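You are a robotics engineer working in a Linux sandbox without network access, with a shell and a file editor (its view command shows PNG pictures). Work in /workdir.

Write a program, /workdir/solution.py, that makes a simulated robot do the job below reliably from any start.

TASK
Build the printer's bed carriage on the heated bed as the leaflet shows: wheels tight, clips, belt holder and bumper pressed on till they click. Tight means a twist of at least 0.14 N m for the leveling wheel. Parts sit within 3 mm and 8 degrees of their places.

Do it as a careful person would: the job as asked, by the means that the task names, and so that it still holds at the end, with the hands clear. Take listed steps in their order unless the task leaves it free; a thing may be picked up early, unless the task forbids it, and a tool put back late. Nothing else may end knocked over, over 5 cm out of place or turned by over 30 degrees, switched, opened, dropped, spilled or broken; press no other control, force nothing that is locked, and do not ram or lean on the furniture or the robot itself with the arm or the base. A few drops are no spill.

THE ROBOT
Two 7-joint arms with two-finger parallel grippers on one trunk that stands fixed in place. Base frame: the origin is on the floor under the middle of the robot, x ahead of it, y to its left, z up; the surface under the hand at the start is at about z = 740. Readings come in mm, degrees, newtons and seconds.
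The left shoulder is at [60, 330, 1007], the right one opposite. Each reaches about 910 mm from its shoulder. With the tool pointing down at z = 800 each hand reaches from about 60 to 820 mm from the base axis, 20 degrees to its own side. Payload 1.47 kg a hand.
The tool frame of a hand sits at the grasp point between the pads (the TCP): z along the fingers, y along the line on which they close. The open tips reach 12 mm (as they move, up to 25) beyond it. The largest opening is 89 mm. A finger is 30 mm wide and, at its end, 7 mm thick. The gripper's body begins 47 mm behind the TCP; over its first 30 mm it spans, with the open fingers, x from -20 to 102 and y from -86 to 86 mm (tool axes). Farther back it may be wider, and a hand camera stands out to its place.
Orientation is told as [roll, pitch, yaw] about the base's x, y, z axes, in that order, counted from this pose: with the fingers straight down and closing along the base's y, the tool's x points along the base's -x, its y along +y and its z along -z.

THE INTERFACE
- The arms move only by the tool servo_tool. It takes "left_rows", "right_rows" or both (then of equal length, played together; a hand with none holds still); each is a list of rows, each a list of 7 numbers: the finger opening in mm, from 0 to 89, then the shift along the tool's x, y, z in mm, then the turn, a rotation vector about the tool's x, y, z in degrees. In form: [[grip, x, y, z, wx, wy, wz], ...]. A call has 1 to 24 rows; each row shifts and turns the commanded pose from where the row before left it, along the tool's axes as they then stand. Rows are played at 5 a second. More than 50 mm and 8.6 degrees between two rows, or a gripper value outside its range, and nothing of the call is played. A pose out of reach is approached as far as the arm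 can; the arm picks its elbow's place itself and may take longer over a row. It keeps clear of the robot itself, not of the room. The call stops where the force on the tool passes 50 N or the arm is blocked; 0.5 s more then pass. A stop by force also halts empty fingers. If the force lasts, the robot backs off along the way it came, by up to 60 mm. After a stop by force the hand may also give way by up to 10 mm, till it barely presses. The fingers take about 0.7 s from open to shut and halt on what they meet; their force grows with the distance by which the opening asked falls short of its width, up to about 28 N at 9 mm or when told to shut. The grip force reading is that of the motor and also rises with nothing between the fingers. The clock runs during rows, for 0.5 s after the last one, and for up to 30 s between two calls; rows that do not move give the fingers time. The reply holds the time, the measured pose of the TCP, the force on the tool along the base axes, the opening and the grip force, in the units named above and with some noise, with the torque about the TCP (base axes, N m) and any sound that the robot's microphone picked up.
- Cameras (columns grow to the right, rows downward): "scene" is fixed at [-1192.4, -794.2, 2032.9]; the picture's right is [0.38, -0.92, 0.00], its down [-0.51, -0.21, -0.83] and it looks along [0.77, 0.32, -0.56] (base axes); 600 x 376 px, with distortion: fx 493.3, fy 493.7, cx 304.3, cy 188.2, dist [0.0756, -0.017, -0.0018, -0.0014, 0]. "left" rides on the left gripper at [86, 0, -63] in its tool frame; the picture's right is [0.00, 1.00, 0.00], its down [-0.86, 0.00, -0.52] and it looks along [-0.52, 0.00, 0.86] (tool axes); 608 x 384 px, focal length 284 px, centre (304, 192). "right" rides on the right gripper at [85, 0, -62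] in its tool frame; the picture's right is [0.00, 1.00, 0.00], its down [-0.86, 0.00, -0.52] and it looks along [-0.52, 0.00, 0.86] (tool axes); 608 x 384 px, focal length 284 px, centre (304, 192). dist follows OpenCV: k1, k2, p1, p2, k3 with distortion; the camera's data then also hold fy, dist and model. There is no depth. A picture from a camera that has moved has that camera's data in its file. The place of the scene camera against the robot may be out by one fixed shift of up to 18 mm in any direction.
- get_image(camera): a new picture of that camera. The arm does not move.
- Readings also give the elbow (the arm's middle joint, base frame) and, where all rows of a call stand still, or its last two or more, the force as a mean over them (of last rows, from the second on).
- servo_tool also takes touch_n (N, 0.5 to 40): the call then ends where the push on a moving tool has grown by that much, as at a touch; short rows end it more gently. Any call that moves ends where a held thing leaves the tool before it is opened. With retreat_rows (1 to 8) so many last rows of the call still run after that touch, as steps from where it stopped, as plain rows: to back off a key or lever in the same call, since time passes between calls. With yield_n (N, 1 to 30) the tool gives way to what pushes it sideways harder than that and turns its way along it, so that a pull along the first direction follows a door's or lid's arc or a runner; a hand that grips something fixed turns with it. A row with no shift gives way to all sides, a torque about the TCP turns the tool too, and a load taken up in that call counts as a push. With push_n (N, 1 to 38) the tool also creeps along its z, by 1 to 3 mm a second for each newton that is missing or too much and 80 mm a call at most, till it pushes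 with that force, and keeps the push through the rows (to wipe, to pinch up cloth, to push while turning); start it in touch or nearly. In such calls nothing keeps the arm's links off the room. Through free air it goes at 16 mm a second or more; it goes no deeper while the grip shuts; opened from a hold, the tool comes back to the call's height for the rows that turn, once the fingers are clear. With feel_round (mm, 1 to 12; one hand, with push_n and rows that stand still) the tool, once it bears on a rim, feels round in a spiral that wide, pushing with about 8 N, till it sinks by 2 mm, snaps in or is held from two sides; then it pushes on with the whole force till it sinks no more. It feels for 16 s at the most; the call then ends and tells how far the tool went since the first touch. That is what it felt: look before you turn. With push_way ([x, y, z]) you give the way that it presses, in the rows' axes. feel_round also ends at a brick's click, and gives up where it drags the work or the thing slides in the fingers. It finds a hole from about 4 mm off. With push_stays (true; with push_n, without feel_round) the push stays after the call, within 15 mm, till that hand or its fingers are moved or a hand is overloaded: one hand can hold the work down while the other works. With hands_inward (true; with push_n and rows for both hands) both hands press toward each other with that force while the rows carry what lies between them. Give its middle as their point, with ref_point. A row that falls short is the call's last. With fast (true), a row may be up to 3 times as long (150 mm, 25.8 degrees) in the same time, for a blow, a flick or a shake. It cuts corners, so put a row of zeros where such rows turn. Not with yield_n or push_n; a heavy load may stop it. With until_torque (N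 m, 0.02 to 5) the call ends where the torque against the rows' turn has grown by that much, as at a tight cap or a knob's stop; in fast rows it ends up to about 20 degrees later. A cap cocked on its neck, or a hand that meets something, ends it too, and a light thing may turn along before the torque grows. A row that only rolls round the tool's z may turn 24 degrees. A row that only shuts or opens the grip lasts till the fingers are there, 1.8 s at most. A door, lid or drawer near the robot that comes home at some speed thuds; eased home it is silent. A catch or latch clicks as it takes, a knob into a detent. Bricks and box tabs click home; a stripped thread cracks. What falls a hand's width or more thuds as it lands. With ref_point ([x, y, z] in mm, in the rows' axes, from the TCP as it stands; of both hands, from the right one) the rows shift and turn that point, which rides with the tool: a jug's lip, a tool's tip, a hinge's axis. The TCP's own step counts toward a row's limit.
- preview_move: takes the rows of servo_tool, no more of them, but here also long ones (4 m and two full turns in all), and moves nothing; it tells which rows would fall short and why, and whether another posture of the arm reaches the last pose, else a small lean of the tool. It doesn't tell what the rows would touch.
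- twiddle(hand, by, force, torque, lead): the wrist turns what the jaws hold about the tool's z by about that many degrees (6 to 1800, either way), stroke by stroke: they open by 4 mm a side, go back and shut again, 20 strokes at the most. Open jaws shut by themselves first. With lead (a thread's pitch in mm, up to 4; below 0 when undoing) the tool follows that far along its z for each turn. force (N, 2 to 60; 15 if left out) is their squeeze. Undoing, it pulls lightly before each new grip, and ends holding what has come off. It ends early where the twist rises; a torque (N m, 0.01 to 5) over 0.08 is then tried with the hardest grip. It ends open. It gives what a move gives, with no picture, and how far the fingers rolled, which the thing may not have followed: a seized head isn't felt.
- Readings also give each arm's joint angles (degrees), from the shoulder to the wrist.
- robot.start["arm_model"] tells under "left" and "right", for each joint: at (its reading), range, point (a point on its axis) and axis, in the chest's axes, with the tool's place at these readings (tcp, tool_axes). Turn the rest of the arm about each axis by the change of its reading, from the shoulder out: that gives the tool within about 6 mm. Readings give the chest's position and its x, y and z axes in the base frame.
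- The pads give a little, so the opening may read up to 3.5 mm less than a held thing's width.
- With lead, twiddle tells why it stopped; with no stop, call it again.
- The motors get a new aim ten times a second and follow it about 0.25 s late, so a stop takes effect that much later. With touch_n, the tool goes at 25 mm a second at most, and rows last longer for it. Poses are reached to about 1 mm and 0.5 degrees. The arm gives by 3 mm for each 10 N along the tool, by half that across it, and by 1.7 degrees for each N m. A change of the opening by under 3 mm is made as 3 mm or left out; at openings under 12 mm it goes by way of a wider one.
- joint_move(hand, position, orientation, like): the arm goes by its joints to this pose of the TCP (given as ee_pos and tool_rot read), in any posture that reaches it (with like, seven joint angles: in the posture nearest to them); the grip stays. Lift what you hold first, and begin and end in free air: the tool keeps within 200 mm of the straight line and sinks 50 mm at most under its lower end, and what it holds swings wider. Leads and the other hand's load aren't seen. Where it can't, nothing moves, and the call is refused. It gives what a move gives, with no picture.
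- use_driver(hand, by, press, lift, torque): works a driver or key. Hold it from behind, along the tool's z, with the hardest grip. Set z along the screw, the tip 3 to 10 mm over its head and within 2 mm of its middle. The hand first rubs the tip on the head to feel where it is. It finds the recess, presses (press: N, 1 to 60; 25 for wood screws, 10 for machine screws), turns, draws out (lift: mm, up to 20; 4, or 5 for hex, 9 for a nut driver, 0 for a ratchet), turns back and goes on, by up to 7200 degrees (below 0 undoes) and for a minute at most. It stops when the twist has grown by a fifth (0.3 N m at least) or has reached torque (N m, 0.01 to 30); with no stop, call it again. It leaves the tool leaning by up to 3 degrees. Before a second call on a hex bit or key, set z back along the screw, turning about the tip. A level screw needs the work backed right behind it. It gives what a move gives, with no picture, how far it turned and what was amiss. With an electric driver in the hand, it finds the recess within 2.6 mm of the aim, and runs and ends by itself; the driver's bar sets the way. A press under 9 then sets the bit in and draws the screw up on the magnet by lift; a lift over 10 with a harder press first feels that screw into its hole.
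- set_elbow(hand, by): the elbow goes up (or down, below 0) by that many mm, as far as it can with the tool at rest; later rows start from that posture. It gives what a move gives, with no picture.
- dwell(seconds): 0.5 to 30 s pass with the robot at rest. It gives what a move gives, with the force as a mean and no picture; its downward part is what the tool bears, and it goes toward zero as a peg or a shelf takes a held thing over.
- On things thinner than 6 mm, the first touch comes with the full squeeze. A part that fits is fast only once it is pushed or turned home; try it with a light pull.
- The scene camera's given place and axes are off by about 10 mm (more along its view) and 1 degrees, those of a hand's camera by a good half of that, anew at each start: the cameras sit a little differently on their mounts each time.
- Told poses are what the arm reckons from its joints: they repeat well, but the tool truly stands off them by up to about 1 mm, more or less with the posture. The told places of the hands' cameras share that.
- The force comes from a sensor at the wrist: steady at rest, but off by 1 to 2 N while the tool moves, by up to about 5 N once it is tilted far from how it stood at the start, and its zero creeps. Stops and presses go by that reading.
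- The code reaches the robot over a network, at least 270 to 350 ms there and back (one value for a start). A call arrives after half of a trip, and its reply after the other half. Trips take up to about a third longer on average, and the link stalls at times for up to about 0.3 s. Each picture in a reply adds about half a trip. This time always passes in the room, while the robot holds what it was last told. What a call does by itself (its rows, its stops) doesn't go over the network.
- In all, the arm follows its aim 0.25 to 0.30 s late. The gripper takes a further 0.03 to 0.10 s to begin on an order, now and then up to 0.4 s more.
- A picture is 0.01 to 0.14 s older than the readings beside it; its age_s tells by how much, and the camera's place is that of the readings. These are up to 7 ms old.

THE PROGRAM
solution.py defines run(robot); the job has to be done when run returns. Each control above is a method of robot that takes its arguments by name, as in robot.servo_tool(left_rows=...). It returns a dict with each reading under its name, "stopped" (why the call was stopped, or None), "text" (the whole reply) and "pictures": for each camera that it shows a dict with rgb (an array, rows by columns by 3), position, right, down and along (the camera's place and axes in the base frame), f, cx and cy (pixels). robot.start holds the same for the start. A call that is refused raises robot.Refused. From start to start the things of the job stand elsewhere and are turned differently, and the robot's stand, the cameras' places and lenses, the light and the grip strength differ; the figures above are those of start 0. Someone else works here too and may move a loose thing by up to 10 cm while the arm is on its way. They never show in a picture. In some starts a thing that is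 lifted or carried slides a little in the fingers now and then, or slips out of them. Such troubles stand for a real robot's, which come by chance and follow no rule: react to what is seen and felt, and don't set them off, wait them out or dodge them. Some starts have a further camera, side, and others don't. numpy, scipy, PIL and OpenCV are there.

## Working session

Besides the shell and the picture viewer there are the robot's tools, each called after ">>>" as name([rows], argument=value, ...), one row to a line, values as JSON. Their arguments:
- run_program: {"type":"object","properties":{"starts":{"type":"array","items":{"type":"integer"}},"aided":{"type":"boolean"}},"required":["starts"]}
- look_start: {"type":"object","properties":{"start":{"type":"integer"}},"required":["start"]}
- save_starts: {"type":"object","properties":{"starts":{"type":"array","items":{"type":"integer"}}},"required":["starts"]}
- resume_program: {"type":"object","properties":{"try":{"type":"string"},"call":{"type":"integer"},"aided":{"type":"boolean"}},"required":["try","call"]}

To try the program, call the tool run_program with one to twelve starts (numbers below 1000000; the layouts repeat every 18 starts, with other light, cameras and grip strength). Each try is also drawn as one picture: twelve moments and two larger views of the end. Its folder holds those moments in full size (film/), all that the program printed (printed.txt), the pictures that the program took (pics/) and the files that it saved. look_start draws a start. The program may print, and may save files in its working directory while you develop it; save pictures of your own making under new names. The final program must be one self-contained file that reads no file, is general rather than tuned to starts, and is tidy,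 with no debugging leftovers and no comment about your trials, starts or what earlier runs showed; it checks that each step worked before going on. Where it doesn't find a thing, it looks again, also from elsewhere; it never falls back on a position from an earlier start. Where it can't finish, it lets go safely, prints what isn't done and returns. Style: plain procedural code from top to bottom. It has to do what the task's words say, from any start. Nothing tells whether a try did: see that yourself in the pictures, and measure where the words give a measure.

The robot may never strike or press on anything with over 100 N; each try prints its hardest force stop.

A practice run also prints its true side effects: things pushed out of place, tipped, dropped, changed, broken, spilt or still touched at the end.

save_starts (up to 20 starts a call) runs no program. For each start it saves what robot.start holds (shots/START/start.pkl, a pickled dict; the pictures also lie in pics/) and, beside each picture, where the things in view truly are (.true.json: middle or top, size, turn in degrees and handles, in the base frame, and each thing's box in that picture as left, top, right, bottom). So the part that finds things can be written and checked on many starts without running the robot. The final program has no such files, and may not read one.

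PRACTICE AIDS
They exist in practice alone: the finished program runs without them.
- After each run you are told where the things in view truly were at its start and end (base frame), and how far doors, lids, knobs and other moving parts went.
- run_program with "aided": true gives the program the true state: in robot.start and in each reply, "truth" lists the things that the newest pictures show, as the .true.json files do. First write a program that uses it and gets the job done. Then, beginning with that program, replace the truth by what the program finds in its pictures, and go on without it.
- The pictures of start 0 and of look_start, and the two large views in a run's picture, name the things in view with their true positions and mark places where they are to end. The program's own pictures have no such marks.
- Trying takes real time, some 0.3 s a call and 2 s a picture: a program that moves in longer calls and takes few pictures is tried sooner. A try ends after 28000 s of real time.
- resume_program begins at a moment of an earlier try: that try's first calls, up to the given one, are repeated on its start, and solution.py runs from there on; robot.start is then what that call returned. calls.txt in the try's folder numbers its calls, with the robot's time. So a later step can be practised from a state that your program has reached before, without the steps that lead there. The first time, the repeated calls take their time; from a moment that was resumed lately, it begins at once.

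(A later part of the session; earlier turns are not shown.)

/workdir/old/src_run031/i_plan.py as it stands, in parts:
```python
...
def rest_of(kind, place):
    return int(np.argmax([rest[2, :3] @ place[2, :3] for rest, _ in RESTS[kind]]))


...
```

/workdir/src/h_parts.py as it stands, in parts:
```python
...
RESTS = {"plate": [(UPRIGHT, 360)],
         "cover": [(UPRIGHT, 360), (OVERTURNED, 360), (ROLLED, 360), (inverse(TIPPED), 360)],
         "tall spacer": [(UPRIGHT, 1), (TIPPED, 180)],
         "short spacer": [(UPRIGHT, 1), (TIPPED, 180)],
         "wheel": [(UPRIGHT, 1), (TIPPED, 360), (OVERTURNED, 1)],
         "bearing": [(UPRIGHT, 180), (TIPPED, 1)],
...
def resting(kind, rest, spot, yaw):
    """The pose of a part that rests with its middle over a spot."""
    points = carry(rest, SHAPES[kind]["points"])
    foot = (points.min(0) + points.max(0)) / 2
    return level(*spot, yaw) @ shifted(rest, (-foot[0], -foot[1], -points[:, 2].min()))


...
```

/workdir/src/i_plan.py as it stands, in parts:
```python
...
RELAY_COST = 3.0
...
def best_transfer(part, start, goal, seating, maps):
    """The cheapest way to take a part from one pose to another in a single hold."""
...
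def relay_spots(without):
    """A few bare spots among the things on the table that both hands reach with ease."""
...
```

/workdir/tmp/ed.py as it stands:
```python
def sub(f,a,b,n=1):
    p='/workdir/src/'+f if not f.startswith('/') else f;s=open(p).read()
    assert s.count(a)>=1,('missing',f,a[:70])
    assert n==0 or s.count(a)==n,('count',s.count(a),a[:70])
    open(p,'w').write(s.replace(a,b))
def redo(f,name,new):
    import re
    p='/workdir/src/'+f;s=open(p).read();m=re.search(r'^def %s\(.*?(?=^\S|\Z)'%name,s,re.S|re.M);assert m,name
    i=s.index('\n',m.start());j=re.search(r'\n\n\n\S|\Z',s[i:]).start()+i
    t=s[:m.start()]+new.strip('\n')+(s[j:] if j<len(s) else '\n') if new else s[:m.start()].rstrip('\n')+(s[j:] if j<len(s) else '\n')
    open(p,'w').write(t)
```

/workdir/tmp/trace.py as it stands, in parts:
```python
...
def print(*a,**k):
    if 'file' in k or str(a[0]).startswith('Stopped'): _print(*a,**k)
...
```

>>> run_program(starts=[90,91,92,93,94,95,96,97,98,99,100,101])

```text
start 90: the program ran to its end; ended at 1811 s after 820 calls; force stops 0; side effects: none; picture: runs/038_start90/film.png
truly, at the start (base frame, mm): terminal cover middle [263.0, -34.0, 748.0], turned -152.0 degrees; short spacer middle [501.0, -194.0, 747.0], turned -107.0 degrees; tall spacer middle [426.0, -281.0, 749.0], turned -71.0 degrees; tall spacer middle [644.0, -306.0, 749.0], turned 82.0 degrees; tall spacer middle [308.0, -242.0, 749.0], turned -38.0 degrees; carriage plate middle [411.0, 240.0, 770.0], turned -92.0 degrees; linear bearing middle [285.0, -374.0, 747.0], turned 37.0 degrees; linear bearing middle [275.0, -181.0, 747.0], turned -79.0 degrees; linear bearing middle [584.0, -239.0, 747.0], turned -136.0 degrees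; leveling wheel middle [539.0, -311.0, 747.0], turned 106.0 degrees; leveling wheel middle [392.0, -393.0, 747.0], turned 126.0 degrees; leveling wheel middle [527.0, -381.0, 747.0], turned 21.0 degrees; leveling wheel middle [404.0, -501.0, 747.0], turned -169.0 degrees; bearing clip middle [270.0, 158.0, 748.0], turned -13.0 degrees; bearing clip middle [279.0, -109.0, 748.0], turned 129.0 degrees; bearing clip middle [519.0, -257.0, 748.0], turned -179.0 degrees
truly, at the end (base frame, mm): terminal cover middle [534.0, 66.0, 757.0], turned -90.0 degrees; short spacer middle [528.0, 85.0, 759.0], turned -19.0 degrees; tall spacer middle [528.0, -85.0, 758.0], turned -34.0 degrees; tall spacer middle [358.0, 84.0, 758.0], turned 140.0 degrees; tall spacer middle [358.0, -86.0, 758.0], turned -8.0 degrees; carriage plate middle [443.0, -1.0, 773.0], turned -90.0 degrees; linear bearing middle [409.0, 40.0, 781.0], turned 90.0 degrees; linear bearing middle [444.0, -42.0, 781.0], turned -90.0 degrees; linear bearing middle [477.0, 40.0, 781.0], turned -90.0 degrees; leveling wheel middle [527.0, 85.0, 778.0], turned -178.0 degrees; leveling wheel middle [358.0, -86.0, 778.0], turned 178.0 degrees; leveling wheel middle [528.0, -85.0, 778.0], turned 50.0 degrees; leveling wheel middle [357.0, 84.0, 778.0], turned -74.0 degrees; bearing clip middle [443.0, -43.0, 782.0], turned 90.0 degrees; bearing clip middle [409.0, 41.0, 782.0], turned -90.0 degrees; bearing clip middle [477.0, 41.0, 782.0], turned 90.0 degrees
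the tall spacer is not where it was: trying again
the clip does not go in: trying again

start 91: the program ran to its end; ended at 2616 s after 1343 calls; force stops 0; side effects: none; picture: runs/038_start91/film.png
truly, at the start (base frame, mm): terminal cover middle [344.0, -149.0, 748.0], turned -96.0 degrees; short spacer middle [485.0, -263.0, 747.0], turned -151.0 degrees; tall spacer middle [673.0, -202.0, 749.0], turned -178.0 degrees; tall spacer middle [467.0, -302.0, 749.0], turned -14.0 degrees; tall spacer middle [540.0, -277.0, 749.0], turned -144.0 degrees; carriage plate middle [567.0, 227.0, 770.0], turned -92.0 degrees; linear bearing middle [357.0, -328.0, 747.0], turned 46.0 degrees; linear bearing middle [713.0, -360.0, 747.0], turned -109.0 degrees; linear bearing middle [554.0, -328.0, 747.0], turned -23.0 degrees; leveling wheel middle [578.0, -560.0, 747.0], turned -148.0 degrees; leveling wheel middle [437.0, -442.0, 747.0], turned -40.0 degrees; leveling wheel middle [599.0, -454.0, 747.0], turned 27.0 degrees; leveling wheel middle [327.0, -459.0, 747.0], turned 11.0 degrees; bearing clip middle [332.0, -212.0, 748.0], turned -75.0 degrees; bearing clip middle [602.0, -240.0, 748.0], turned -150.0 degrees; bearing clip middle [338.0, -281.0, 748.0], turned -151.0 degrees
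truly, at the end (base frame, mm): terminal cover middle [583.0, 17.0, 757.0], turned -90.0 degrees; short spacer middle [577.0, 35.0, 759.0], turned -61.0 degrees; tall spacer middle [577.0, -136.0, 758.0], turned 154.0 degrees; tall spacer middle [407.0, -135.0, 758.0], turned 15.0 degrees; tall spacer middle [408.0, 36.0, 758.0], turned -106.0 degrees; carriage plate middle [493.0, -49.0, 773.0], turned -90.0 degrees; linear bearing middle [493.0, -90.0, 780.0], turned 90.0 degrees; linear bearing middle [459.0, -6.0, 780.0], turned -90.0 degrees; leveling wheel middle [408.0, 35.0, 778.0], turned -65.0 degrees; leveling wheel middle [577.0, -135.0, 778.0], turned -12.0 degrees; leveling wheel middle [578.0, 35.0, 778.0], turned 83.0 degrees; leveling wheel middle [407.0, -135.0, 778.0], turned 74.0 degrees; bearing clip middle [331.0, -230.0, 748.0], turned -59.0 degrees; bearing clip middle [602.0, -240.0, 748.0], turned -150.0 degrees; bearing clip middle [527.0, -7.0, 782.0], turned 90.0 degrees; belt holder middle [321.0, 63.0, 750.0], turned -94.0 degrees
the cover is not where it was: trying again
no hold lets the clip go in: trying again
no hold lets the clip go in: trying again
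no hold lets the clip go in: trying again
no hold lets the clip go in: trying again
no hold lets the clip go in: trying again
no hold lets the clip go in: trying again
no hold lets the clip go in: trying again
no hold lets the clip go in: trying again
no hold lets the clip go in: trying again
no hold lets the clip go in: trying again
Stopped: the clip could not be fitted. Not done: clip, clip, bumper, holder.

start 92: the program ran to its end; ended at 1583 s after 730 calls; force stops 0; side effects: none; picture: runs/038_start92/film.png
truly, at the start (base frame, mm): terminal cover middle [428.0, 174.0, 748.0], turned -157.0 degrees; short spacer middle [433.0, -181.0, 747.0], turned -42.0 degrees; tall spacer middle [727.0, -226.0, 749.0], turned 102.0 degrees; tall spacer middle [679.0, -238.0, 749.0], turned 18.0 degrees; tall spacer middle [800.0, -430.0, 749.0], turned -149.0 degrees; carriage plate middle [658.0, 246.0, 770.0], turned -107.0 degrees; linear bearing middle [768.0, -124.0, 747.0], turned 63.0 degrees; linear bearing middle [650.0, -360.0, 747.0], turned -67.0 degrees; linear bearing middle [581.0, -372.0, 747.0], turned -160.0 degrees; leveling wheel middle [385.0, -171.0, 747.0], turned -89.0 degrees; leveling wheel middle [703.0, -501.0, 747.0], turned 141.0 degrees; leveling wheel middle [642.0, -421.0, 747.0], turned 122.0 degrees; leveling wheel middle [789.0, -231.0, 747.0], turned 136.0 degrees; bearing clip middle [432.0, -451.0, 748.0], turned 117.0 degrees; bearing clip middle [431.0, -258.0, 748.0], turned -54.0 degrees; bearing clip middle [526.0, -523.0, 748.0], turned 12.0 degrees
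truly, at the end (base frame, mm): terminal cover middle [684.0, 18.0, 757.0], turned -90.0 degrees; short spacer middle [678.0, 36.0, 759.0], turned 18.0 degrees; tall spacer middle [508.0, -135.0, 758.0], turned 118.0 degrees; tall spacer middle [508.0, 35.0, 758.0], turned -83.0 degrees; carriage plate middle [593.0, -50.0, 773.0], turned -90.0 degrees; linear bearing middle [559.0, -7.0, 780.0], turned 90.0 degrees; linear bearing middle [593.0, -93.0, 781.0], turned 90.0 degrees; linear bearing middle [627.0, -9.0, 780.0], turned -90.0 degrees; leveling wheel middle [678.0, 35.0, 778.0], turned -59.0 degrees; leveling wheel middle [508.0, -135.0, 778.0], turned -174.0 degrees; leveling wheel middle [678.0, -135.0, 778.0], turned 153.0 degrees; leveling wheel middle [508.0, 35.0, 778.0], turned 168.0 degrees; bearing clip middle [627.0, -8.0, 782.0], turned 90.0 degrees; bearing clip middle [559.0, -8.0, 782.0], turned -90.0 degrees; bearing clip middle [592.0, -92.0, 782.0], turned 90.0 degrees; belt holder middle [593.0, -50.0, 782.0], turned 90.0 degrees

start 93: the program ran to its end; ended at 1640 s after 769 calls; force stops 0; side effects: none; picture: runs/038_start93/film.png
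truly, at the start (base frame, mm): terminal cover middle [533.0, 405.0, 748.0], turned -12.0 degrees; short spacer middle [762.0, -407.0, 747.0], turned 150.0 degrees; tall spacer middle [444.0, 52.0, 749.0], turned -143.0 degrees; tall spacer middle [808.0, -366.0, 749.0], turned 98.0 degrees; tall spacer middle [702.0, -89.0, 749.0], turned -14.0 degrees; carriage plate middle [696.0, 352.0, 770.0], turned -105.0 degrees; linear bearing middle [430.0, 177.0, 747.0], turned -49.0 degrees; linear bearing middle [773.0, -83.0, 747.0], turned 49.0 degrees; linear bearing middle [463.0, 120.0, 747.0], turned -86.0 degrees; leveling wheel middle [445.0, -236.0, 747.0], turned 53.0 degrees; leveling wheel middle [647.0, -106.0, 747.0], turned 110.0 degrees; leveling wheel middle [648.0, -184.0, 747.0], turned 39.0 degrees; leveling wheel middle [688.0, -259.0, 747.0], turned -53.0 degrees; bearing clip middle [476.0, -70.0, 748.0], turned -43.0 degrees; bearing clip middle [745.0, -133.0, 748.0], turned -57.0 degrees; bearing clip middle [543.0, -371.0, 748.0], turned 135.0 degrees
truly, at the end (base frame, mm): terminal cover middle [734.0, 166.0, 757.0], turned -90.0 degrees; short spacer middle [727.0, 184.0, 759.0], turned 149.0 degrees; tall spacer middle [558.0, 184.0, 758.0], turned 142.0 degrees; tall spacer middle [728.0, 14.0, 758.0], turned -11.0 degrees; carriage plate middle [642.0, 99.0, 773.0], turned -90.0 degrees; linear bearing middle [642.0, 56.0, 780.0], turned -90.0 degrees; linear bearing middle [608.0, 142.0, 780.0], turned 90.0 degrees; linear bearing middle [676.0, 142.0, 780.0], turned -90.0 degrees; leveling wheel middle [557.0, 14.0, 778.0], turned 68.0 degrees; leveling wheel middle [727.0, 184.0, 778.0], turned 121.0 degrees; leveling wheel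 middle [727.0, 14.0, 778.0], turned 54.0 degrees; leveling wheel middle [557.0, 184.0, 778.0], turned 0.0 degrees; bearing clip middle [676.0, 141.0, 782.0], turned 90.0 degrees; bearing clip middle [642.0, 57.0, 782.0], turned -90.0 degrees; bearing clip middle [608.0, 141.0, 782.0], turned 90.0 degrees; belt holder middle [642.0, 99.0, 782.0], turned -90.0 degrees

start 94: the program ran to its end; ended at 1470 s after 704 calls; force stops 0; side effects: none; picture: runs/038_start94/film.png
truly, at the start (base frame, mm): terminal cover middle [384.0, 299.0, 748.0], turned -115.0 degrees; short spacer middle [402.0, -331.0, 747.0], turned -23.0 degrees; tall spacer middle [474.0, -233.0, 749.0], turned -97.0 degrees; tall spacer middle [572.0, -119.0, 749.0], turned -141.0 degrees; tall spacer middle [301.0, 23.0, 749.0], turned 97.0 degrees; carriage plate middle [533.0, 343.0, 770.0], turned -88.0 degrees; linear bearing middle [550.0, -196.0, 747.0], turned 79.0 degrees; linear bearing middle [484.0, -96.0, 747.0], turned 52.0 degrees; linear bearing middle [627.0, -184.0, 747.0], turned -123.0 degrees; leveling wheel middle [633.0, -101.0, 747.0], turned -89.0 degrees; leveling wheel middle [491.0, -172.0, 747.0], turned 129.0 degrees; leveling wheel middle [475.0, -315.0, 747.0], turned 22.0 degrees; leveling wheel middle [336.0, -238.0, 747.0], turned 142.0 degrees; bearing clip middle [317.0, 271.0, 748.0], turned -19.0 degrees; bearing clip middle [328.0, -63.0, 748.0], turned -121.0 degrees; bearing clip middle [304.0, 134.0, 748.0], turned -13.0 degrees
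truly, at the end (base frame, mm): terminal cover middle [584.0, 166.0, 757.0], turned -90.0 degrees; short spacer middle [578.0, 185.0, 759.0], turned 60.0 degrees; tall spacer middle [408.0, 185.0, 758.0], turned -82.0 degrees; tall spacer middle [578.0, 14.0, 758.0], turned -126.0 degrees; tall spacer middle [408.0, 14.0, 758.0], turned 98.0 degrees; carriage plate middle [492.0, 98.0, 773.0], turned -90.0 degrees; linear bearing middle [459.0, 139.0, 781.0], turned 90.0 degrees; linear bearing middle [527.0, 139.0, 781.0], turned 90.0 degrees; linear bearing middle [492.0, 57.0, 780.0], turned -90.0 degrees; leveling wheel middle [577.0, 14.0, 778.0], turned -89.0 degrees; leveling wheel middle [577.0, 184.0, 778.0], turned 149.0 degrees; leveling wheel middle [407.0, 184.0, 778.0], turned 79.0 degrees; leveling wheel middle [407.0, 14.0, 778.0], turned 174.0 degrees; bearing clip middle [458.0, 140.0, 782.0], turned 89.0 degrees; bearing clip middle [526.0, 140.0, 782.0], turned -90.0 degrees; bearing clip middle [492.0, 56.0, 782.0], turned 90.0 degrees

start 95: the program ran to its end; ended at 1524 s after 676 calls; force stops 0; side effects: none; picture: runs/038_start95/film.png
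truly, at the start (base frame, mm): terminal cover middle [306.0, 411.0, 748.0], turned -39.0 degrees; short spacer middle [617.0, -231.0, 747.0], turned -125.0 degrees; tall spacer middle [284.0, -284.0, 749.0], turned -116.0 degrees; tall spacer middle [409.0, -121.0, 749.0], turned -174.0 degrees; tall spacer middle [294.0, -74.0, 749.0], turned -125.0 degrees; carriage plate middle [474.0, 394.0, 770.0], turned -72.0 degrees; linear bearing middle [485.0, -256.0, 747.0], turned -31.0 degrees; linear bearing middle [579.0, -124.0, 747.0], turned -94.0 degrees; linear bearing middle [532.0, -141.0, 747.0], turned -128.0 degrees; leveling wheel middle [475.0, -108.0, 747.0], turned -126.0 degrees; leveling wheel middle [608.0, -1.0, 747.0], turned -172.0 degrees; leveling wheel middle [324.0, -351.0, 747.0], turned 89.0 degrees; leveling wheel middle [451.0, -419.0, 747.0], turned -130.0 degrees; bearing clip middle [521.0, -196.0, 748.0], turned -117.0 degrees; bearing clip middle [288.0, -131.0, 748.0], turned -66.0 degrees; bearing clip middle [261.0, -198.0, 748.0], turned -93.0 degrees
truly, at the end (base frame, mm): terminal cover middle [533.0, 166.0, 757.0], turned -90.0 degrees; tall spacer middle [357.0, 184.0, 758.0], turned -91.0 degrees; tall spacer middle [357.0, 14.0, 758.0], turned -124.0 degrees; carriage plate middle [442.0, 99.0, 773.0], turned -90.0 degrees; linear bearing middle [442.0, 58.0, 780.0], turned 90.0 degrees; linear bearing middle [408.0, 140.0, 781.0], turned -90.0 degrees; linear bearing middle [476.0, 140.0, 781.0], turned 90.0 degrees; leveling wheel middle [527.0, 184.0, 778.0], turned -93.0 degrees; leveling wheel middle [527.0, 14.0, 778.0], turned -168.0 degrees; leveling wheel middle [357.0, 184.0, 778.0], turned 149.0 degrees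; leveling wheel middle [357.0, 14.0, 778.0], turned -69.0 degrees; bearing clip middle [476.0, 141.0, 782.0], turned -90.0 degrees; bearing clip middle [271.0, -65.0, 748.0], turned -30.0 degrees; bearing clip middle [261.0, -198.0, 748.0], turned -93.0 degrees; belt holder middle [276.0, 214.0, 750.0], turned -139.0 degrees; end bumper middle [264.0, 487.0, 749.0], turned -7.0 degrees
the right hand was stopped on its way: trying again
the right hand was stopped on its way: trying again
the right hand was stopped on its way: trying again
the right hand was stopped on its way: trying again
the right hand was stopped on its way: trying again
the right hand was stopped on its way: trying again
the right hand was stopped on its way: trying again
the right hand was stopped on its way: trying again
the right hand was stopped on its way: trying again
the right hand was stopped on its way: trying again
the right hand was stopped on its way: trying again
Stopped: the clip could not be fitted. Not done: clip, clip, bumper, holder.

start 96: the program ran to its end; ended at 1716 s after 777 calls; force stops 0; side effects: none; picture: runs/038_start96/film.png
truly, at the start (base frame, mm): terminal cover middle [375.0, 216.0, 748.0], turned 99.0 degrees; short spacer middle [548.0, -274.0, 747.0], turned -147.0 degrees; tall spacer middle [622.0, -93.0, 749.0], turned 177.0 degrees; tall spacer middle [477.0, -229.0, 749.0], turned 55.0 degrees; tall spacer middle [397.0, -5.0, 749.0], turned -115.0 degrees; carriage plate middle [604.0, 438.0, 770.0], turned -68.0 degrees; linear bearing middle [393.0, -143.0, 747.0], turned -94.0 degrees; linear bearing middle [448.0, -273.0, 747.0], turned 103.0 degrees; linear bearing middle [658.0, -153.0, 747.0], turned 104.0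 degrees; leveling wheel middle [363.0, 57.0, 747.0], turned 86.0 degrees; leveling wheel middle [625.0, -25.0, 747.0], turned -176.0 degrees; leveling wheel middle [547.0, -83.0, 747.0], turned 120.0 degrees; leveling wheel middle [756.0, -296.0, 747.0], turned -105.0 degrees; bearing clip middle [434.0, -228.0, 748.0], turned -4.0 degrees; bearing clip middle [601.0, -281.0, 748.0], turned -109.0 degrees; bearing clip middle [654.0, -210.0, 748.0], turned -161.0 degrees
truly, at the end (base frame, mm): terminal cover middle [634.0, 216.0, 757.0], turned -90.0 degrees; short spacer middle [628.0, 234.0, 759.0], turned -13.0 degrees; tall spacer middle [628.0, 64.0, 758.0], turned 177.0 degrees; tall spacer middle [458.0, 235.0, 758.0], turned 69.0 degrees; tall spacer middle [458.0, 64.0, 758.0], turned -101.0 degrees; carriage plate middle [543.0, 149.0, 773.0], turned -90.0 degrees; linear bearing middle [578.0, 190.0, 780.0], turned -90.0 degrees; linear bearing middle [510.0, 192.0, 781.0], turned -90.0 degrees; linear bearing middle [543.0, 108.0, 780.0], turned 90.0 degrees; leveling wheel middle [458.0, 65.0, 778.0], turned 112.0 degrees; leveling wheel middle [628.0, 235.0, 778.0], turned -159.0 degrees; leveling wheel middle [628.0, 65.0, 778.0], turned 135.0 degrees; leveling wheel middle [458.0, 235.0, 778.0], turned -46.0 degrees; bearing clip middle [509.0, 191.0, 782.0], turned 90.0 degrees; bearing clip middle [577.0, 191.0, 782.0], turned -90.0 degrees; bearing clip middle [543.0, 107.0, 782.0], turned -90.0 degrees

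start 97: the program ran to its end; ended at 1524 s after 731 calls; force stops 0; side effects: none; picture: runs/038_start97/film.png
truly, at the start (base frame, mm): terminal cover middle [257.0, 321.0, 748.0], turned -41.0 degrees; short spacer middle [250.0, 56.0, 747.0], turned -83.0 degrees; tall spacer middle [441.0, -270.0, 749.0], turned 133.0 degrees; tall spacer middle [262.0, -186.0, 749.0], turned -131.0 degrees; tall spacer middle [608.0, -118.0, 749.0], turned -155.0 degrees; carriage plate middle [505.0, 307.0, 770.0], turned -96.0 degrees; linear bearing middle [254.0, -322.0, 747.0], turned 80.0 degrees; linear bearing middle [294.0, -13.0, 747.0], turned 171.0 degrees; linear bearing middle [664.0, -268.0, 747.0], turned 144.0 degrees; leveling wheel middle [424.0, -120.0, 747.0], turned 42.0 degrees; leveling wheel middle [591.0, -291.0, 747.0], turned -22.0 degrees; leveling wheel middle [579.0, -188.0, 747.0], turned 97.0 degrees; leveling wheel middle [516.0, -318.0, 747.0], turned 19.0 degrees; bearing clip middle [546.0, -131.0, 748.0], turned -51.0 degrees; bearing clip middle [466.0, -188.0, 748.0], turned -159.0 degrees; bearing clip middle [292.0, -235.0, 748.0], turned 2.0 degrees
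truly, at the end (base frame, mm): terminal cover middle [533.0, 117.0, 757.0], turned -90.0 degrees; short spacer middle [527.0, 135.0, 759.0], turned -98.0 degrees; tall spacer middle [358.0, -36.0, 758.0], turned 163.0 degrees; tall spacer middle [357.0, 134.0, 758.0], turned -101.0 degrees; tall spacer middle [528.0, -35.0, 758.0], turned -157.0 degrees; carriage plate middle [442.0, 49.0, 773.0], turned -89.0 degrees; linear bearing middle [408.0, 91.0, 780.0], turned -89.0 degrees; linear bearing middle [476.0, 92.0, 781.0], turned -89.0 degrees; linear bearing middle [443.0, 7.0, 781.0], turned -90.0 degrees; leveling wheel middle [527.0, 135.0, 778.0], turned 46.0 degrees; leveling wheel middle [357.0, 134.0, 778.0], turned 41.0 degrees; leveling wheel middle [527.0, -35.0, 778.0], turned 114.0 degrees; leveling wheel middle [357.0, -36.0, 778.0], turned 64.0 degrees; bearing clip middle [476.0, 92.0, 782.0], turned -89.0 degrees; bearing clip middle [443.0, 7.0, 782.0], turned 91.0 degrees; bearing clip middle [408.0, 91.0, 782.0], turned -89.0 degrees

start 98: the program ran to its end; ended at 3498 s after 1642 calls; force stops 0; side effects: none; picture: runs/038_start98/film.png
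truly, at the start (base frame, mm): terminal cover middle [427.0, -181.0, 748.0], turned 155.0 degrees; short spacer middle [617.0, -232.0, 747.0], turned 119.0 degrees; tall spacer middle [477.0, -428.0, 749.0], turned -93.0 degrees; tall spacer middle [392.0, -236.0, 749.0], turned -104.0 degrees; tall spacer middle [757.0, -91.0, 749.0], turned 130.0 degrees; carriage plate middle [661.0, 202.0, 770.0], turned -86.0 degrees; linear bearing middle [388.0, 2.0, 747.0], turned -14.0 degrees; linear bearing middle [605.0, -292.0, 747.0], turned -100.0 degrees; linear bearing middle [713.0, -425.0, 747.0], turned -1.0 degrees; leveling wheel middle [772.0, -168.0, 747.0], turned 115.0 degrees; leveling wheel middle [595.0, -543.0, 747.0], turned -107.0 degrees; leveling wheel middle [426.0, -334.0, 747.0], turned 89.0 degrees; leveling wheel middle [649.0, -466.0, 747.0], turned 75.0 degrees; bearing clip middle [545.0, -443.0, 748.0], turned -57.0 degrees; bearing clip middle [750.0, -321.0, 748.0], turned 26.0 degrees; bearing clip middle [411.0, -105.0, 748.0], turned 8.0 degrees
truly, at the end (base frame, mm): terminal cover middle [684.0, 16.0, 757.0], turned -90.0 degrees; short spacer middle [678.0, 34.0, 759.0], turned 177.0 degrees; tall spacer middle [508.0, 35.0, 758.0], turned -39.0 degrees; tall spacer middle [508.0, -136.0, 758.0], turned -92.0 degrees; tall spacer middle [678.0, -135.0, 758.0], turned 130.0 degrees; carriage plate middle [593.0, -50.0, 773.0], turned -90.0 degrees; linear bearing middle [628.0, -7.0, 781.0], turned 90.0 degrees; linear bearing middle [593.0, -93.0, 780.0], turned -90.0 degrees; linear bearing middle [560.0, -7.0, 780.0], turned 90.0 degrees; leveling wheel middle [508.0, 34.0, 778.0], turned 145.0 degrees; leveling wheel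 middle [508.0, -136.0, 778.0], turned -61.0 degrees; leveling wheel middle [678.0, 34.0, 778.0], turned 124.0 degrees; leveling wheel middle [678.0, -136.0, 778.0], turned 105.0 degrees; bearing clip middle [627.0, -8.0, 782.0], turned -90.0 degrees; bearing clip middle [750.0, -321.0, 748.0], turned 26.0 degrees; bearing clip middle [405.0, -185.0, 748.0], turned -60.0 degrees
the left hand was stopped on its way: trying again
the right hand was stopped on its way: trying again
no hold lets the clip go in: trying again
no hold lets the clip go in: trying again
no hold lets the clip go in: trying again
no hold lets the clip go in: trying again
no hold lets the clip go in: trying again
no hold lets the clip go in: trying again
no hold lets the clip go in: trying again
no hold lets the clip go in: trying again
no hold lets the clip go in: trying again
Stopped: the clip could not be fitted. Not done: clip, clip, bumper, holder.

start 99: the program ran to its end; ended at 1653 s after 771 calls; force stops 0; side effects: none; picture: runs/038_start99/film.png
truly, at the start (base frame, mm): terminal cover middle [529.0, 616.0, 748.0], turned -63.0 degrees; short spacer middle [656.0, -61.0, 747.0], turned 53.0 degrees; tall spacer middle [515.0, -41.0, 749.0], turned 88.0 degrees; tall spacer middle [814.0, -1.0, 749.0], turned 29.0 degrees; tall spacer middle [482.0, 112.0, 749.0], turned -136.0 degrees; carriage plate middle [660.0, 410.0, 770.0], turned -97.0 degrees; linear bearing middle [484.0, 236.0, 747.0], turned -9.0 degrees; linear bearing middle [638.0, -140.0, 747.0], turned -84.0 degrees; linear bearing middle [667.0, -19.0, 747.0], turned 69.0 degrees; leveling wheel middle [770.0, -168.0, 747.0], turned 152.0 degrees; leveling wheel middle [792.0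, 87.0, 747.0], turned -74.0 degrees; leveling wheel middle [521.0, -309.0, 747.0], turned -73.0 degrees; leveling wheel middle [720.0, -340.0, 747.0], turned -89.0 degrees; bearing clip middle [455.0, -239.0, 748.0], turned -42.0 degrees; bearing clip middle [458.0, -3.0, 748.0], turned 72.0 degrees; bearing clip middle [837.0, -300.0, 748.0], turned -132.0 degrees
truly, at the end (base frame, mm): terminal cover middle [734.0, 217.0, 757.0], turned -90.0 degrees; short spacer middle [728.0, 234.0, 759.0], turned 157.0 degrees; tall spacer middle [558.0, 234.0, 758.0], turned 43.0 degrees; tall spacer middle [728.0, 64.0, 758.0], turned -122.0 degrees; carriage plate middle [643.0, 148.0, 773.0], turned -90.0 degrees; linear bearing middle [677.0, 190.0, 780.0], turned -90.0 degrees; linear bearing middle [610.0, 189.0, 780.0], turned -90.0 degrees; linear bearing middle [643.0, 106.0, 780.0], turned 90.0 degrees; leveling wheel middle [728.0, 64.0, 778.0], turned 166.0 degrees; leveling wheel middle [728.0, 234.0, 778.0], turned -87.0 degrees; leveling wheel middle [558.0, 64.0, 778.0], turned -28.0 degrees; leveling wheel middle [558.0, 234.0, 778.0], turned -44.0 degrees; bearing clip middle [643.0, 106.0, 782.0], turned -90.0 degrees; bearing clip middle [677.0, 190.0, 782.0], turned 90.0 degrees; bearing clip middle [609.0, 190.0, 782.0], turned -90.0 degrees; belt holder middle [643.0, 148.0, 782.0], turned 90.0 degrees

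start 100: the program ran to its end; ended at 2734 s after 1395 calls; force stops 0; side effects: none; picture: runs/038_start100/film.png
truly, at the start (base frame, mm): terminal cover middle [458.0, 425.0, 748.0], turned -125.0 degrees; tall spacer middle [425.0, -427.0, 749.0], turned -100.0 degrees; tall spacer middle [518.0, -390.0, 749.0], turned -111.0 degrees; carriage plate middle [524.0, 183.0, 770.0], turned -95.0 degrees; linear bearing middle [471.0, -308.0, 747.0], turned -12.0 degrees; linear bearing middle [587.0, -340.0, 747.0], turned 151.0 degrees; linear bearing middle [599.0, -227.0, 747.0], turned -98.0 degrees; leveling wheel middle [347.0, -462.0, 747.0], turned 0.0 degrees; leveling wheel middle [516.0, -259.0, 747.0], turned 88.0 degrees; leveling wheel middle [675.0, -483.0, 747.0], turned -12.0 degrees; leveling wheel middle [617.0, -280.0, 747.0], turned 150.0 degrees; bearing clip middle [315.0, -75.0, 748.0], turned -94.0 degrees; bearing clip middle [579.0, -435.0, 748.0], turned 7.0 degrees; belt holder middle [372.0, 300.0, 750.0], turned -90.0 degrees; end bumper middle [304.0, 145.0, 749.0], turned 27.0 degrees; carriage rest middle [524.0, 183.0, 752.0], turned -95.0 degrees
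truly, at the end (base frame, mm): terminal cover middle [583.0, 17.0, 757.0], turned -89.0 degrees; tall spacer middle [408.0, -136.0, 758.0], turned 178.0 degrees; carriage plate middle [493.0, -51.0, 773.0], turned -90.0 degrees; linear bearing middle [459.0, -9.0, 780.0], turned -90.0 degrees; leveling wheel middle [407.0, -136.0, 778.0], turned 59.0 degrees; leveling wheel middle [577.0, 34.0, 778.0], turned 103.0 degrees; leveling wheel middle [407.0, 34.0, 778.0], turned 62.0 degrees; bearing clip middle [330.0, -230.0, 748.0], turned -60.0 degrees; bearing clip middle [527.0, -9.0, 782.0], turned -90.0 degrees; belt holder middle [372.0, 300.0, 750.0], turned -90.0 degrees; end bumper middle [304.0, 145.0, 749.0], turned 27.0 degrees; bearing rack middle [412.0, -300.0, 744.0], turned -90.0 degrees
the right hand was stopped on its way: trying again
no hold lets the clip go in: trying again
no hold lets the clip go in: trying again
no hold lets the clip go in: trying again
no hold lets the clip go in: trying again
no hold lets the clip go in: trying again
no hold lets the clip go in: trying again
no hold lets the clip go in: trying again
no hold lets the clip go in: trying again
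no hold lets the clip go in: trying again
no hold lets the clip go in: trying again
Stopped: the clip could not be fitted. Not done: clip, bumper, holder.

start 101: the program ran to its end; ended at 1726 s after 760 calls; force stops 0; side effects: none; picture: runs/038_start101/film.png
truly, at the start (base frame, mm): terminal cover middle [414.0, 259.0, 748.0], turned -120.0 degrees; short spacer middle [409.0, -267.0, 747.0], turned 139.0 degrees; tall spacer middle [801.0, -167.0, 749.0], turned -163.0 degrees; tall spacer middle [566.0, -126.0, 749.0], turned -123.0 degrees; tall spacer middle [389.0, -99.0, 749.0], turned 5.0 degrees; carriage plate middle [663.0, 317.0, 770.0], turned -60.0 degrees; linear bearing middle [577.0, -173.0, 747.0], turned 99.0 degrees; linear bearing middle [432.0, -316.0, 747.0], turned 172.0 degrees; linear bearing middle [668.0, -290.0, 747.0], turned 40.0 degrees; leveling wheel middle [430.0, -411.0, 747.0], turned -146.0 degrees; leveling wheel middle [685.0, -173.0, 747.0], turned -70.0 degrees; leveling wheel middle [772.0, -445.0, 747.0], turned 37.0 degrees; leveling wheel middle [699.0, -386.0, 747.0], turned -75.0 degrees; bearing clip middle [415.0, 135.0, 748.0], turned 169.0 degrees; bearing clip middle [447.0, -188.0, 748.0], turned 44.0 degrees; bearing clip middle [606.0, -288.0, 748.0], turned -62.0 degrees
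truly, at the end (base frame, mm): terminal cover middle [684.0, 117.0, 757.0], turned -89.0 degrees; short spacer middle [678.0, 136.0, 759.0], turned -130.0 degrees; tall spacer middle [508.0, 134.0, 758.0], turned -102.0 degrees; tall spacer middle [508.0, -36.0, 758.0], turned 21.0 degrees; carriage plate middle [593.0, 50.0, 773.0], turned -90.0 degrees; linear bearing middle [627.0, 91.0, 780.0], turned 90.0 degrees; linear bearing middle [559.0, 93.0, 781.0], turned -90.0 degrees; linear bearing middle [593.0, 9.0, 780.0], turned 90.0 degrees; leveling wheel middle [508.0, -35.0, 778.0], turned -105.0 degrees; leveling wheel middle [677.0, 135.0, 778.0], turned -55.0 degrees; leveling wheel middle [507.0, 135.0, 778.0], turned 75.0 degrees; leveling wheel middle [678.0, -35.0, 778.0], turned -42.0 degrees; bearing clip middle [593.0, 8.0, 782.0], turned 90.0 degrees; bearing clip middle [559.0, 92.0, 782.0], turned 90.0 degrees; bearing clip middle [627.0, 92.0, 782.0], turned -90.0 degrees; belt holder middle [593.0, 50.0, 782.0], turned 90.0 degrees
```

```bash
cd /workdir/tmp && python3 - <<'E'
from ed import *
redo('i_plan.py','best_relay','''
def best_relay(part, goal, maps):
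    """The first leg of the cheapest way to the goal with new holds taken on the table.

    Each way names how the part rests after this leg and after the next one, and what it costs besides.
    """
    kind, best = part["kind"], {"cost": np.inf}
    wanted, present = rest_of(kind, goal), rest_of(kind, part["place"])
    others = [rest for rest in range(len(RESTS[kind])) if wanted not in (rest, present)]
    ways = ([(wanted, wanted, RELAY_COST)] + [(rest, wanted, 2.5 * RELAY_COST) for rest in others]
            + [(present, rest, 10 * RELAY_COST) for rest in others if rest != present])
    for (rest, after, relays), spot in itertools.product(ways, relay_spots(part)):
        for yaw in range(0, RESTS[kind][rest][1], 30) if relays < best["cost"] else ():
            between = resting(kind, RESTS[kind][rest][0], spot, yaw)
            first = best_transfer(part, part["place"], between, False, maps)
            if first["cost"] + relays < best["cost"]:
                onward = goal if rest == wanted else resting(kind, RESTS[kind][after][0], spot, yaw)
                cost = first["cost"] + relays + best_transfer(part, between, onward, rest == wanted, maps)["cost"]
                if cost < best["cost"]:
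                    best = dict(first, cost=cost)
    return best
''')
E
python3 y5.py; tail -90 ../runs/038_start95/calls.txt | awk '{printf "%s %s %s; ",$1,$2,$4}'; ls ../runs/038_start95 ../runs/038_start95/pics | tail -12
```

```text
035_start74 87 [('cover', array([754.99,   7.64, 747.99]), 1, 176.19664018884376)] [('leaflet', array([837.5,  50. , 740. ])), ('bed', array([592.9 , -51.22, 749.  ])), ('plate', array([660., 245., 764.]))]
   right relay rest 1 -> 1 [411.    -1.75 756.  ] w 20.0 open 33.0 cost 36.1 lean 40/40 8s
   right relay rest 1 -> 2 [406.2  -29.93 785.  ] w 18.0 open 31.0 cost 12.5 lean -35/55 5s
   right relay rest 2 -> 0 [392.2  -34.32 740.  ] w 20.0 open 33.0 cost 8.7 lean -30/60 7s
   left seat rest 0 -> 0 [677.8   33.87 749.  ] w 20.0 open 33.0 cost 3.3 lean 10/10 0s
035_start82 82 [('cover', array([485.3 , 301.61, 747.97]), 0, -49.39173869989297)] [('leaflet', array([637.5,  80. , 740. ])), ('bed', array([491.96, -50.15, 749.  ])), ('plate', array([522.5, 185. , 764. ]))]
   left relay rest 0 -> 0 [453.66 359.58 740.  ] w 18.0 open 23.0 cost 5.1 lean 0/0 3s
   left seat rest 0 -> 0 [576.89  34.92 749.  ] w 20.0 open 33.0 cost 3.8 lean -0/0 0s
587 1261.5 servo_tool; 588 1262.5 servo_tool; 589 1263.6 servo_tool; 590 1264.7 servo_tool; 591 1267.6 servo_tool; 592 1276.4 servo_tool; 593 1277.6 servo_tool; 594 1279.5 servo_tool; 595 1280.6 servo_tool; 596 1280.9 get_image; 597 1284.4 servo_tool; 598 1285.4 servo_tool; 599 1286.5 servo_tool; 600 1287.6 servo_tool; 601 1288.6 servo_tool; 602 1292.5 servo_tool; 603 1293.5 servo_tool; 604 1294.6 servo_tool; 605 1295.7 servo_tool; 606 1296.8 servo_tool; 607 1297.8 servo_tool; 608 1298.9 servo_tool; 609 1300.0 servo_tool; 610 1302.2 servo_tool; 611 1308.9 servo_tool; 612 1309.2 get_image; 613 1310.7 servo_tool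; 614 1311.8 servo_tool; 615 1312.8 servo_tool; 616 1315.5 servo_tool; 617 1316.6 servo_tool; 618 1317.8 servo_tool; 619 1320.9 servo_tool; 620 1322.0 servo_tool; 621 1324.5 servo_tool; 622 1327.5 servo_tool; 623 1328.8 servo_tool; 624 1330.6 servo_tool; 625 1331.7 servo_tool; 626 1339.9 servo_tool; 627 1341.2 servo_tool; 628 1343.4 servo_tool; 629 1349.9 servo_tool; 630 1352.6 joint_move; 631 1358.0 servo_tool; 632 1359.3 servo_tool; 633 1361.6 servo_tool; 634 1368.3 servo_tool; 635 1371.0 joint_move; 636 1376.5 servo_tool; 637 1377.8 servo_tool; 638 1380.0 servo_tool; 639 1387.2 servo_tool; 640 1389.9 joint_move; 641 1395.5 servo_tool; 642 1396.8 servo_tool; 643 1399.0 servo_tool; 644 1406.1 servo_tool; 645 1408.8 joint_move; 646 1414.4 servo_tool; 647 1415.8 servo_tool; 648 1418.1 servo_tool; 649 1425.2 servo_tool; 650 1427.9 joint_move; 651 1433.5 servo_tool; 652 1434.7 servo_tool; 653 1437.0 servo_tool; 654 1444.2 servo_tool; 655 1446.9 joint_move; 656 1452.4 servo_tool; 657 1453.7 servo_tool; 658 1456.0 servo_tool; 659 1463.2 servo_tool; 660 1465.9 joint_move; 661 1471.5 servo_tool; 662 1472.7 servo_tool; 663 1475.0 servo_tool; 664 1482.3 servo_tool; 665 1485.0 joint_move; 666 1490.5 servo_tool; 667 1491.7 servo_tool; 668 1494.0 servo_tool; 669 1501.4 servo_tool; 670 1504.1 joint_move; 671 1509.7 servo_tool; 672 1510.9 servo_tool; 673 1513.2 servo_tool; 674 1517.1 servo_tool; 675 1521.6 joint_move; 676 1523.9 servo_tool; 616_right.json
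616_right.png
619_right.json
619_right.png
634_right.json
634_right.png
641_right.json
641_right.png
652_right.json
652_right.png
668_right.json
668_right.png
```

View /workdir/runs/038_start95/film.png

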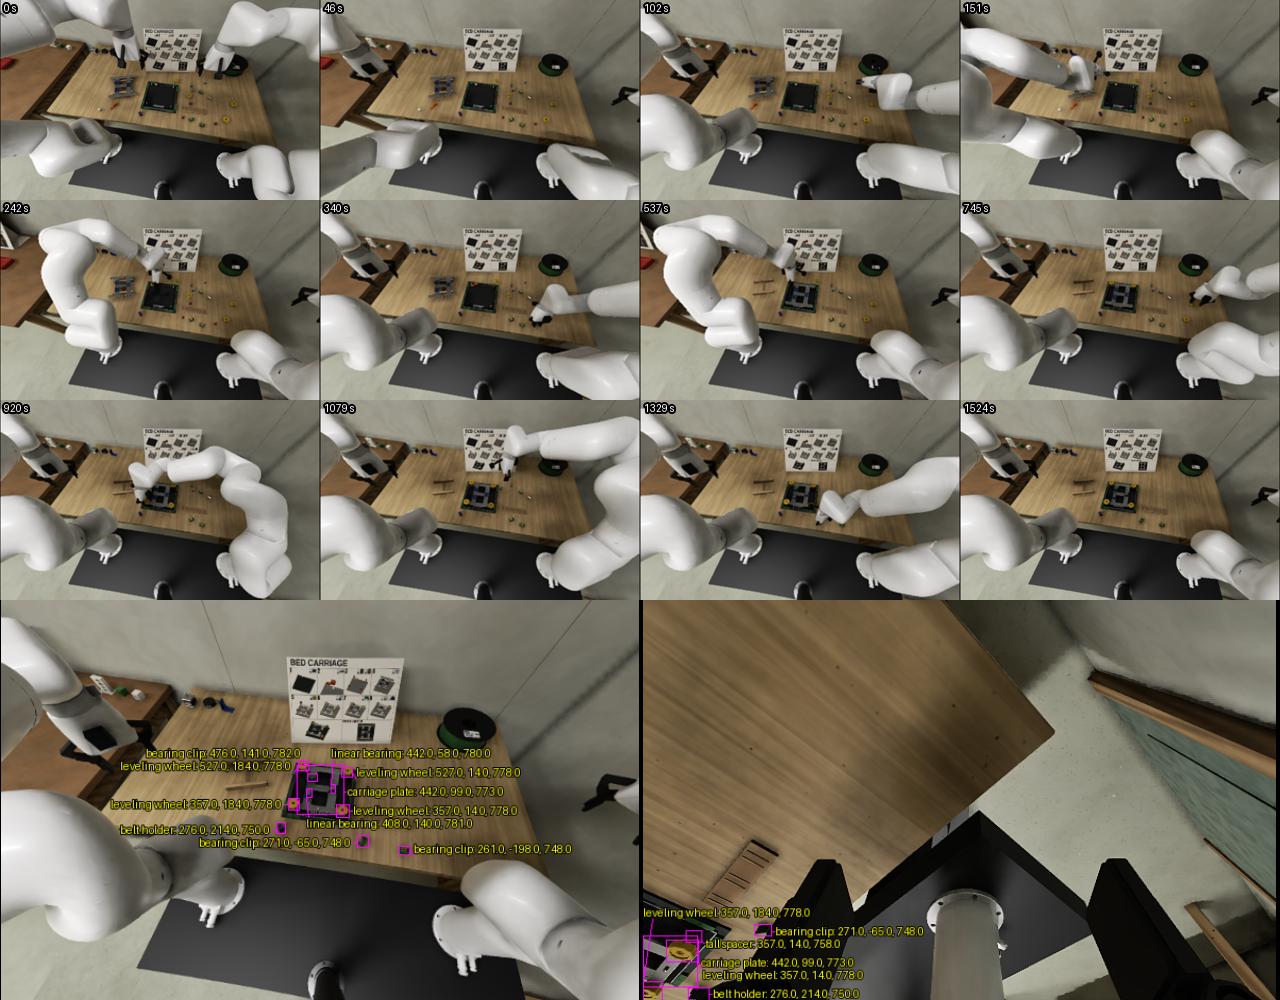

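```bash
cd /workdir && cat > solution.py <<'E'
def run(robot):
    print(robot.start["stopped"])
    print(robot.start["text"])
    print([(j["range"]) for j in robot.start.get("arm_model", {}).get("right", {}).get("joints", [])])
E
```

```text
(no output)
```

>>> resume_program(try="038_start95", call=631)

```text
start 95: the program ran to its end; ended at 1358 s after 0 calls; force stops 0; side effects: none; picture: runs/039_start95/film.png
truly, at the start (base frame, mm): terminal cover middle [306.0, 411.0, 748.0], turned -39.0 degrees; short spacer middle [617.0, -231.0, 747.0], turned -125.0 degrees; tall spacer middle [284.0, -284.0, 749.0], turned -116.0 degrees; tall spacer middle [409.0, -121.0, 749.0], turned -174.0 degrees; tall spacer middle [294.0, -74.0, 749.0], turned -125.0 degrees; carriage plate middle [474.0, 394.0, 770.0], turned -72.0 degrees; linear bearing middle [485.0, -256.0, 747.0], turned -31.0 degrees; linear bearing middle [579.0, -124.0, 747.0], turned -94.0 degrees; linear bearing middle [532.0, -141.0, 747.0], turned -128.0 degrees; leveling wheel middle [475.0, -108.0, 747.0], turned -126.0 degrees; leveling wheel middle [608.0, -1.0, 747.0], turned -172.0 degrees; leveling wheel middle [324.0, -351.0, 747.0], turned 89.0 degrees; leveling wheel middle [451.0, -419.0, 747.0], turned -130.0 degrees; bearing clip middle [521.0, -196.0, 748.0], turned -117.0 degrees; bearing clip middle [288.0, -131.0, 748.0], turned -66.0 degrees; bearing clip middle [261.0, -198.0, 748.0], turned -93.0 degrees
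truly, at the end (base frame, mm): terminal cover middle [533.0, 166.0, 757.0], turned -90.0 degrees; short spacer middle [527.0, 184.0, 759.0], turned -76.0 degrees; tall spacer middle [357.0, 184.0, 758.0], turned -91.0 degrees; tall spacer middle [527.0, 14.0, 758.0], turned 170.0 degrees; tall spacer middle [357.0, 14.0, 758.0], turned -124.0 degrees; carriage plate middle [442.0, 99.0, 773.0], turned -90.0 degrees; linear bearing middle [442.0, 58.0, 780.0], turned 90.0 degrees; linear bearing middle [408.0, 140.0, 781.0], turned -90.0 degrees; linear bearing middle [476.0, 140.0, 781.0], turned 90.0 degrees; leveling wheel middle [527.0, 184.0, 778.0], turned -93.0 degrees; leveling wheel middle [527.0, 14.0, 778.0], turned -168.0 degrees; leveling wheel middle [357.0, 184.0, 778.0], turned 149.0 degrees; leveling wheel middle [357.0, 14.0, 778.0], turned -69.0 degrees; bearing clip middle [476.0, 141.0, 782.0], turned -90.0 degrees; bearing clip middle [271.0, -65.0, 748.0], turned -30.0 degrees; belt holder middle [276.0, 214.0, 750.0], turned -139.0 degrees
None
clock: 1358.0
left_ee_pos: [301.0, 559.6, 999.8]
left_tool_rot: [0.0, 0.0, -135.4]
left_wrist_force: [-0.3, 0.1, 0.1]
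left_torque: [-0.01, -0.03, 0.02]
left_width: 88.4
left_gripper_force: 0.1
left_joint angles: [-44.4, -28.1, 0.7, 138.0, 0.3, 70.2, 0.7]
left_elbow: [-4.9, 265.1, 1290.1]
right_ee_pos: [267.8, -73.3, 815.8]
right_tool_rot: [-0.4, 65.3, -120.6]
right_wrist_force: [0.7, 0.3, -0.2]
right_torque: [0.03, 0.06, 0.05]
right_width: 42.8
right_gripper_force: 0.1
right_joint angles: [81.6, -91.5, -139.2, 170.3, -175.4, 24.0, 40.8]
right_elbow: [50.9, -623.9, 959.1]
right hand out of reach, approached as far as the arm can: row 16 (row 16: the arm would meet the robot's body; short by 12.0 mm and 0.0 degrees)
right joints allow a turn about the tool's z of: [0.0, -210.0]
chest position: [-0.0, 0.2, 1006.9]
chest axes: [[1.0, -0.0002, 0.0], [0.0002, 1.0, 0.0], [0.0, 0.0, 1.0]]
head pan, tilt: [7.9, 59.3]
[]
```

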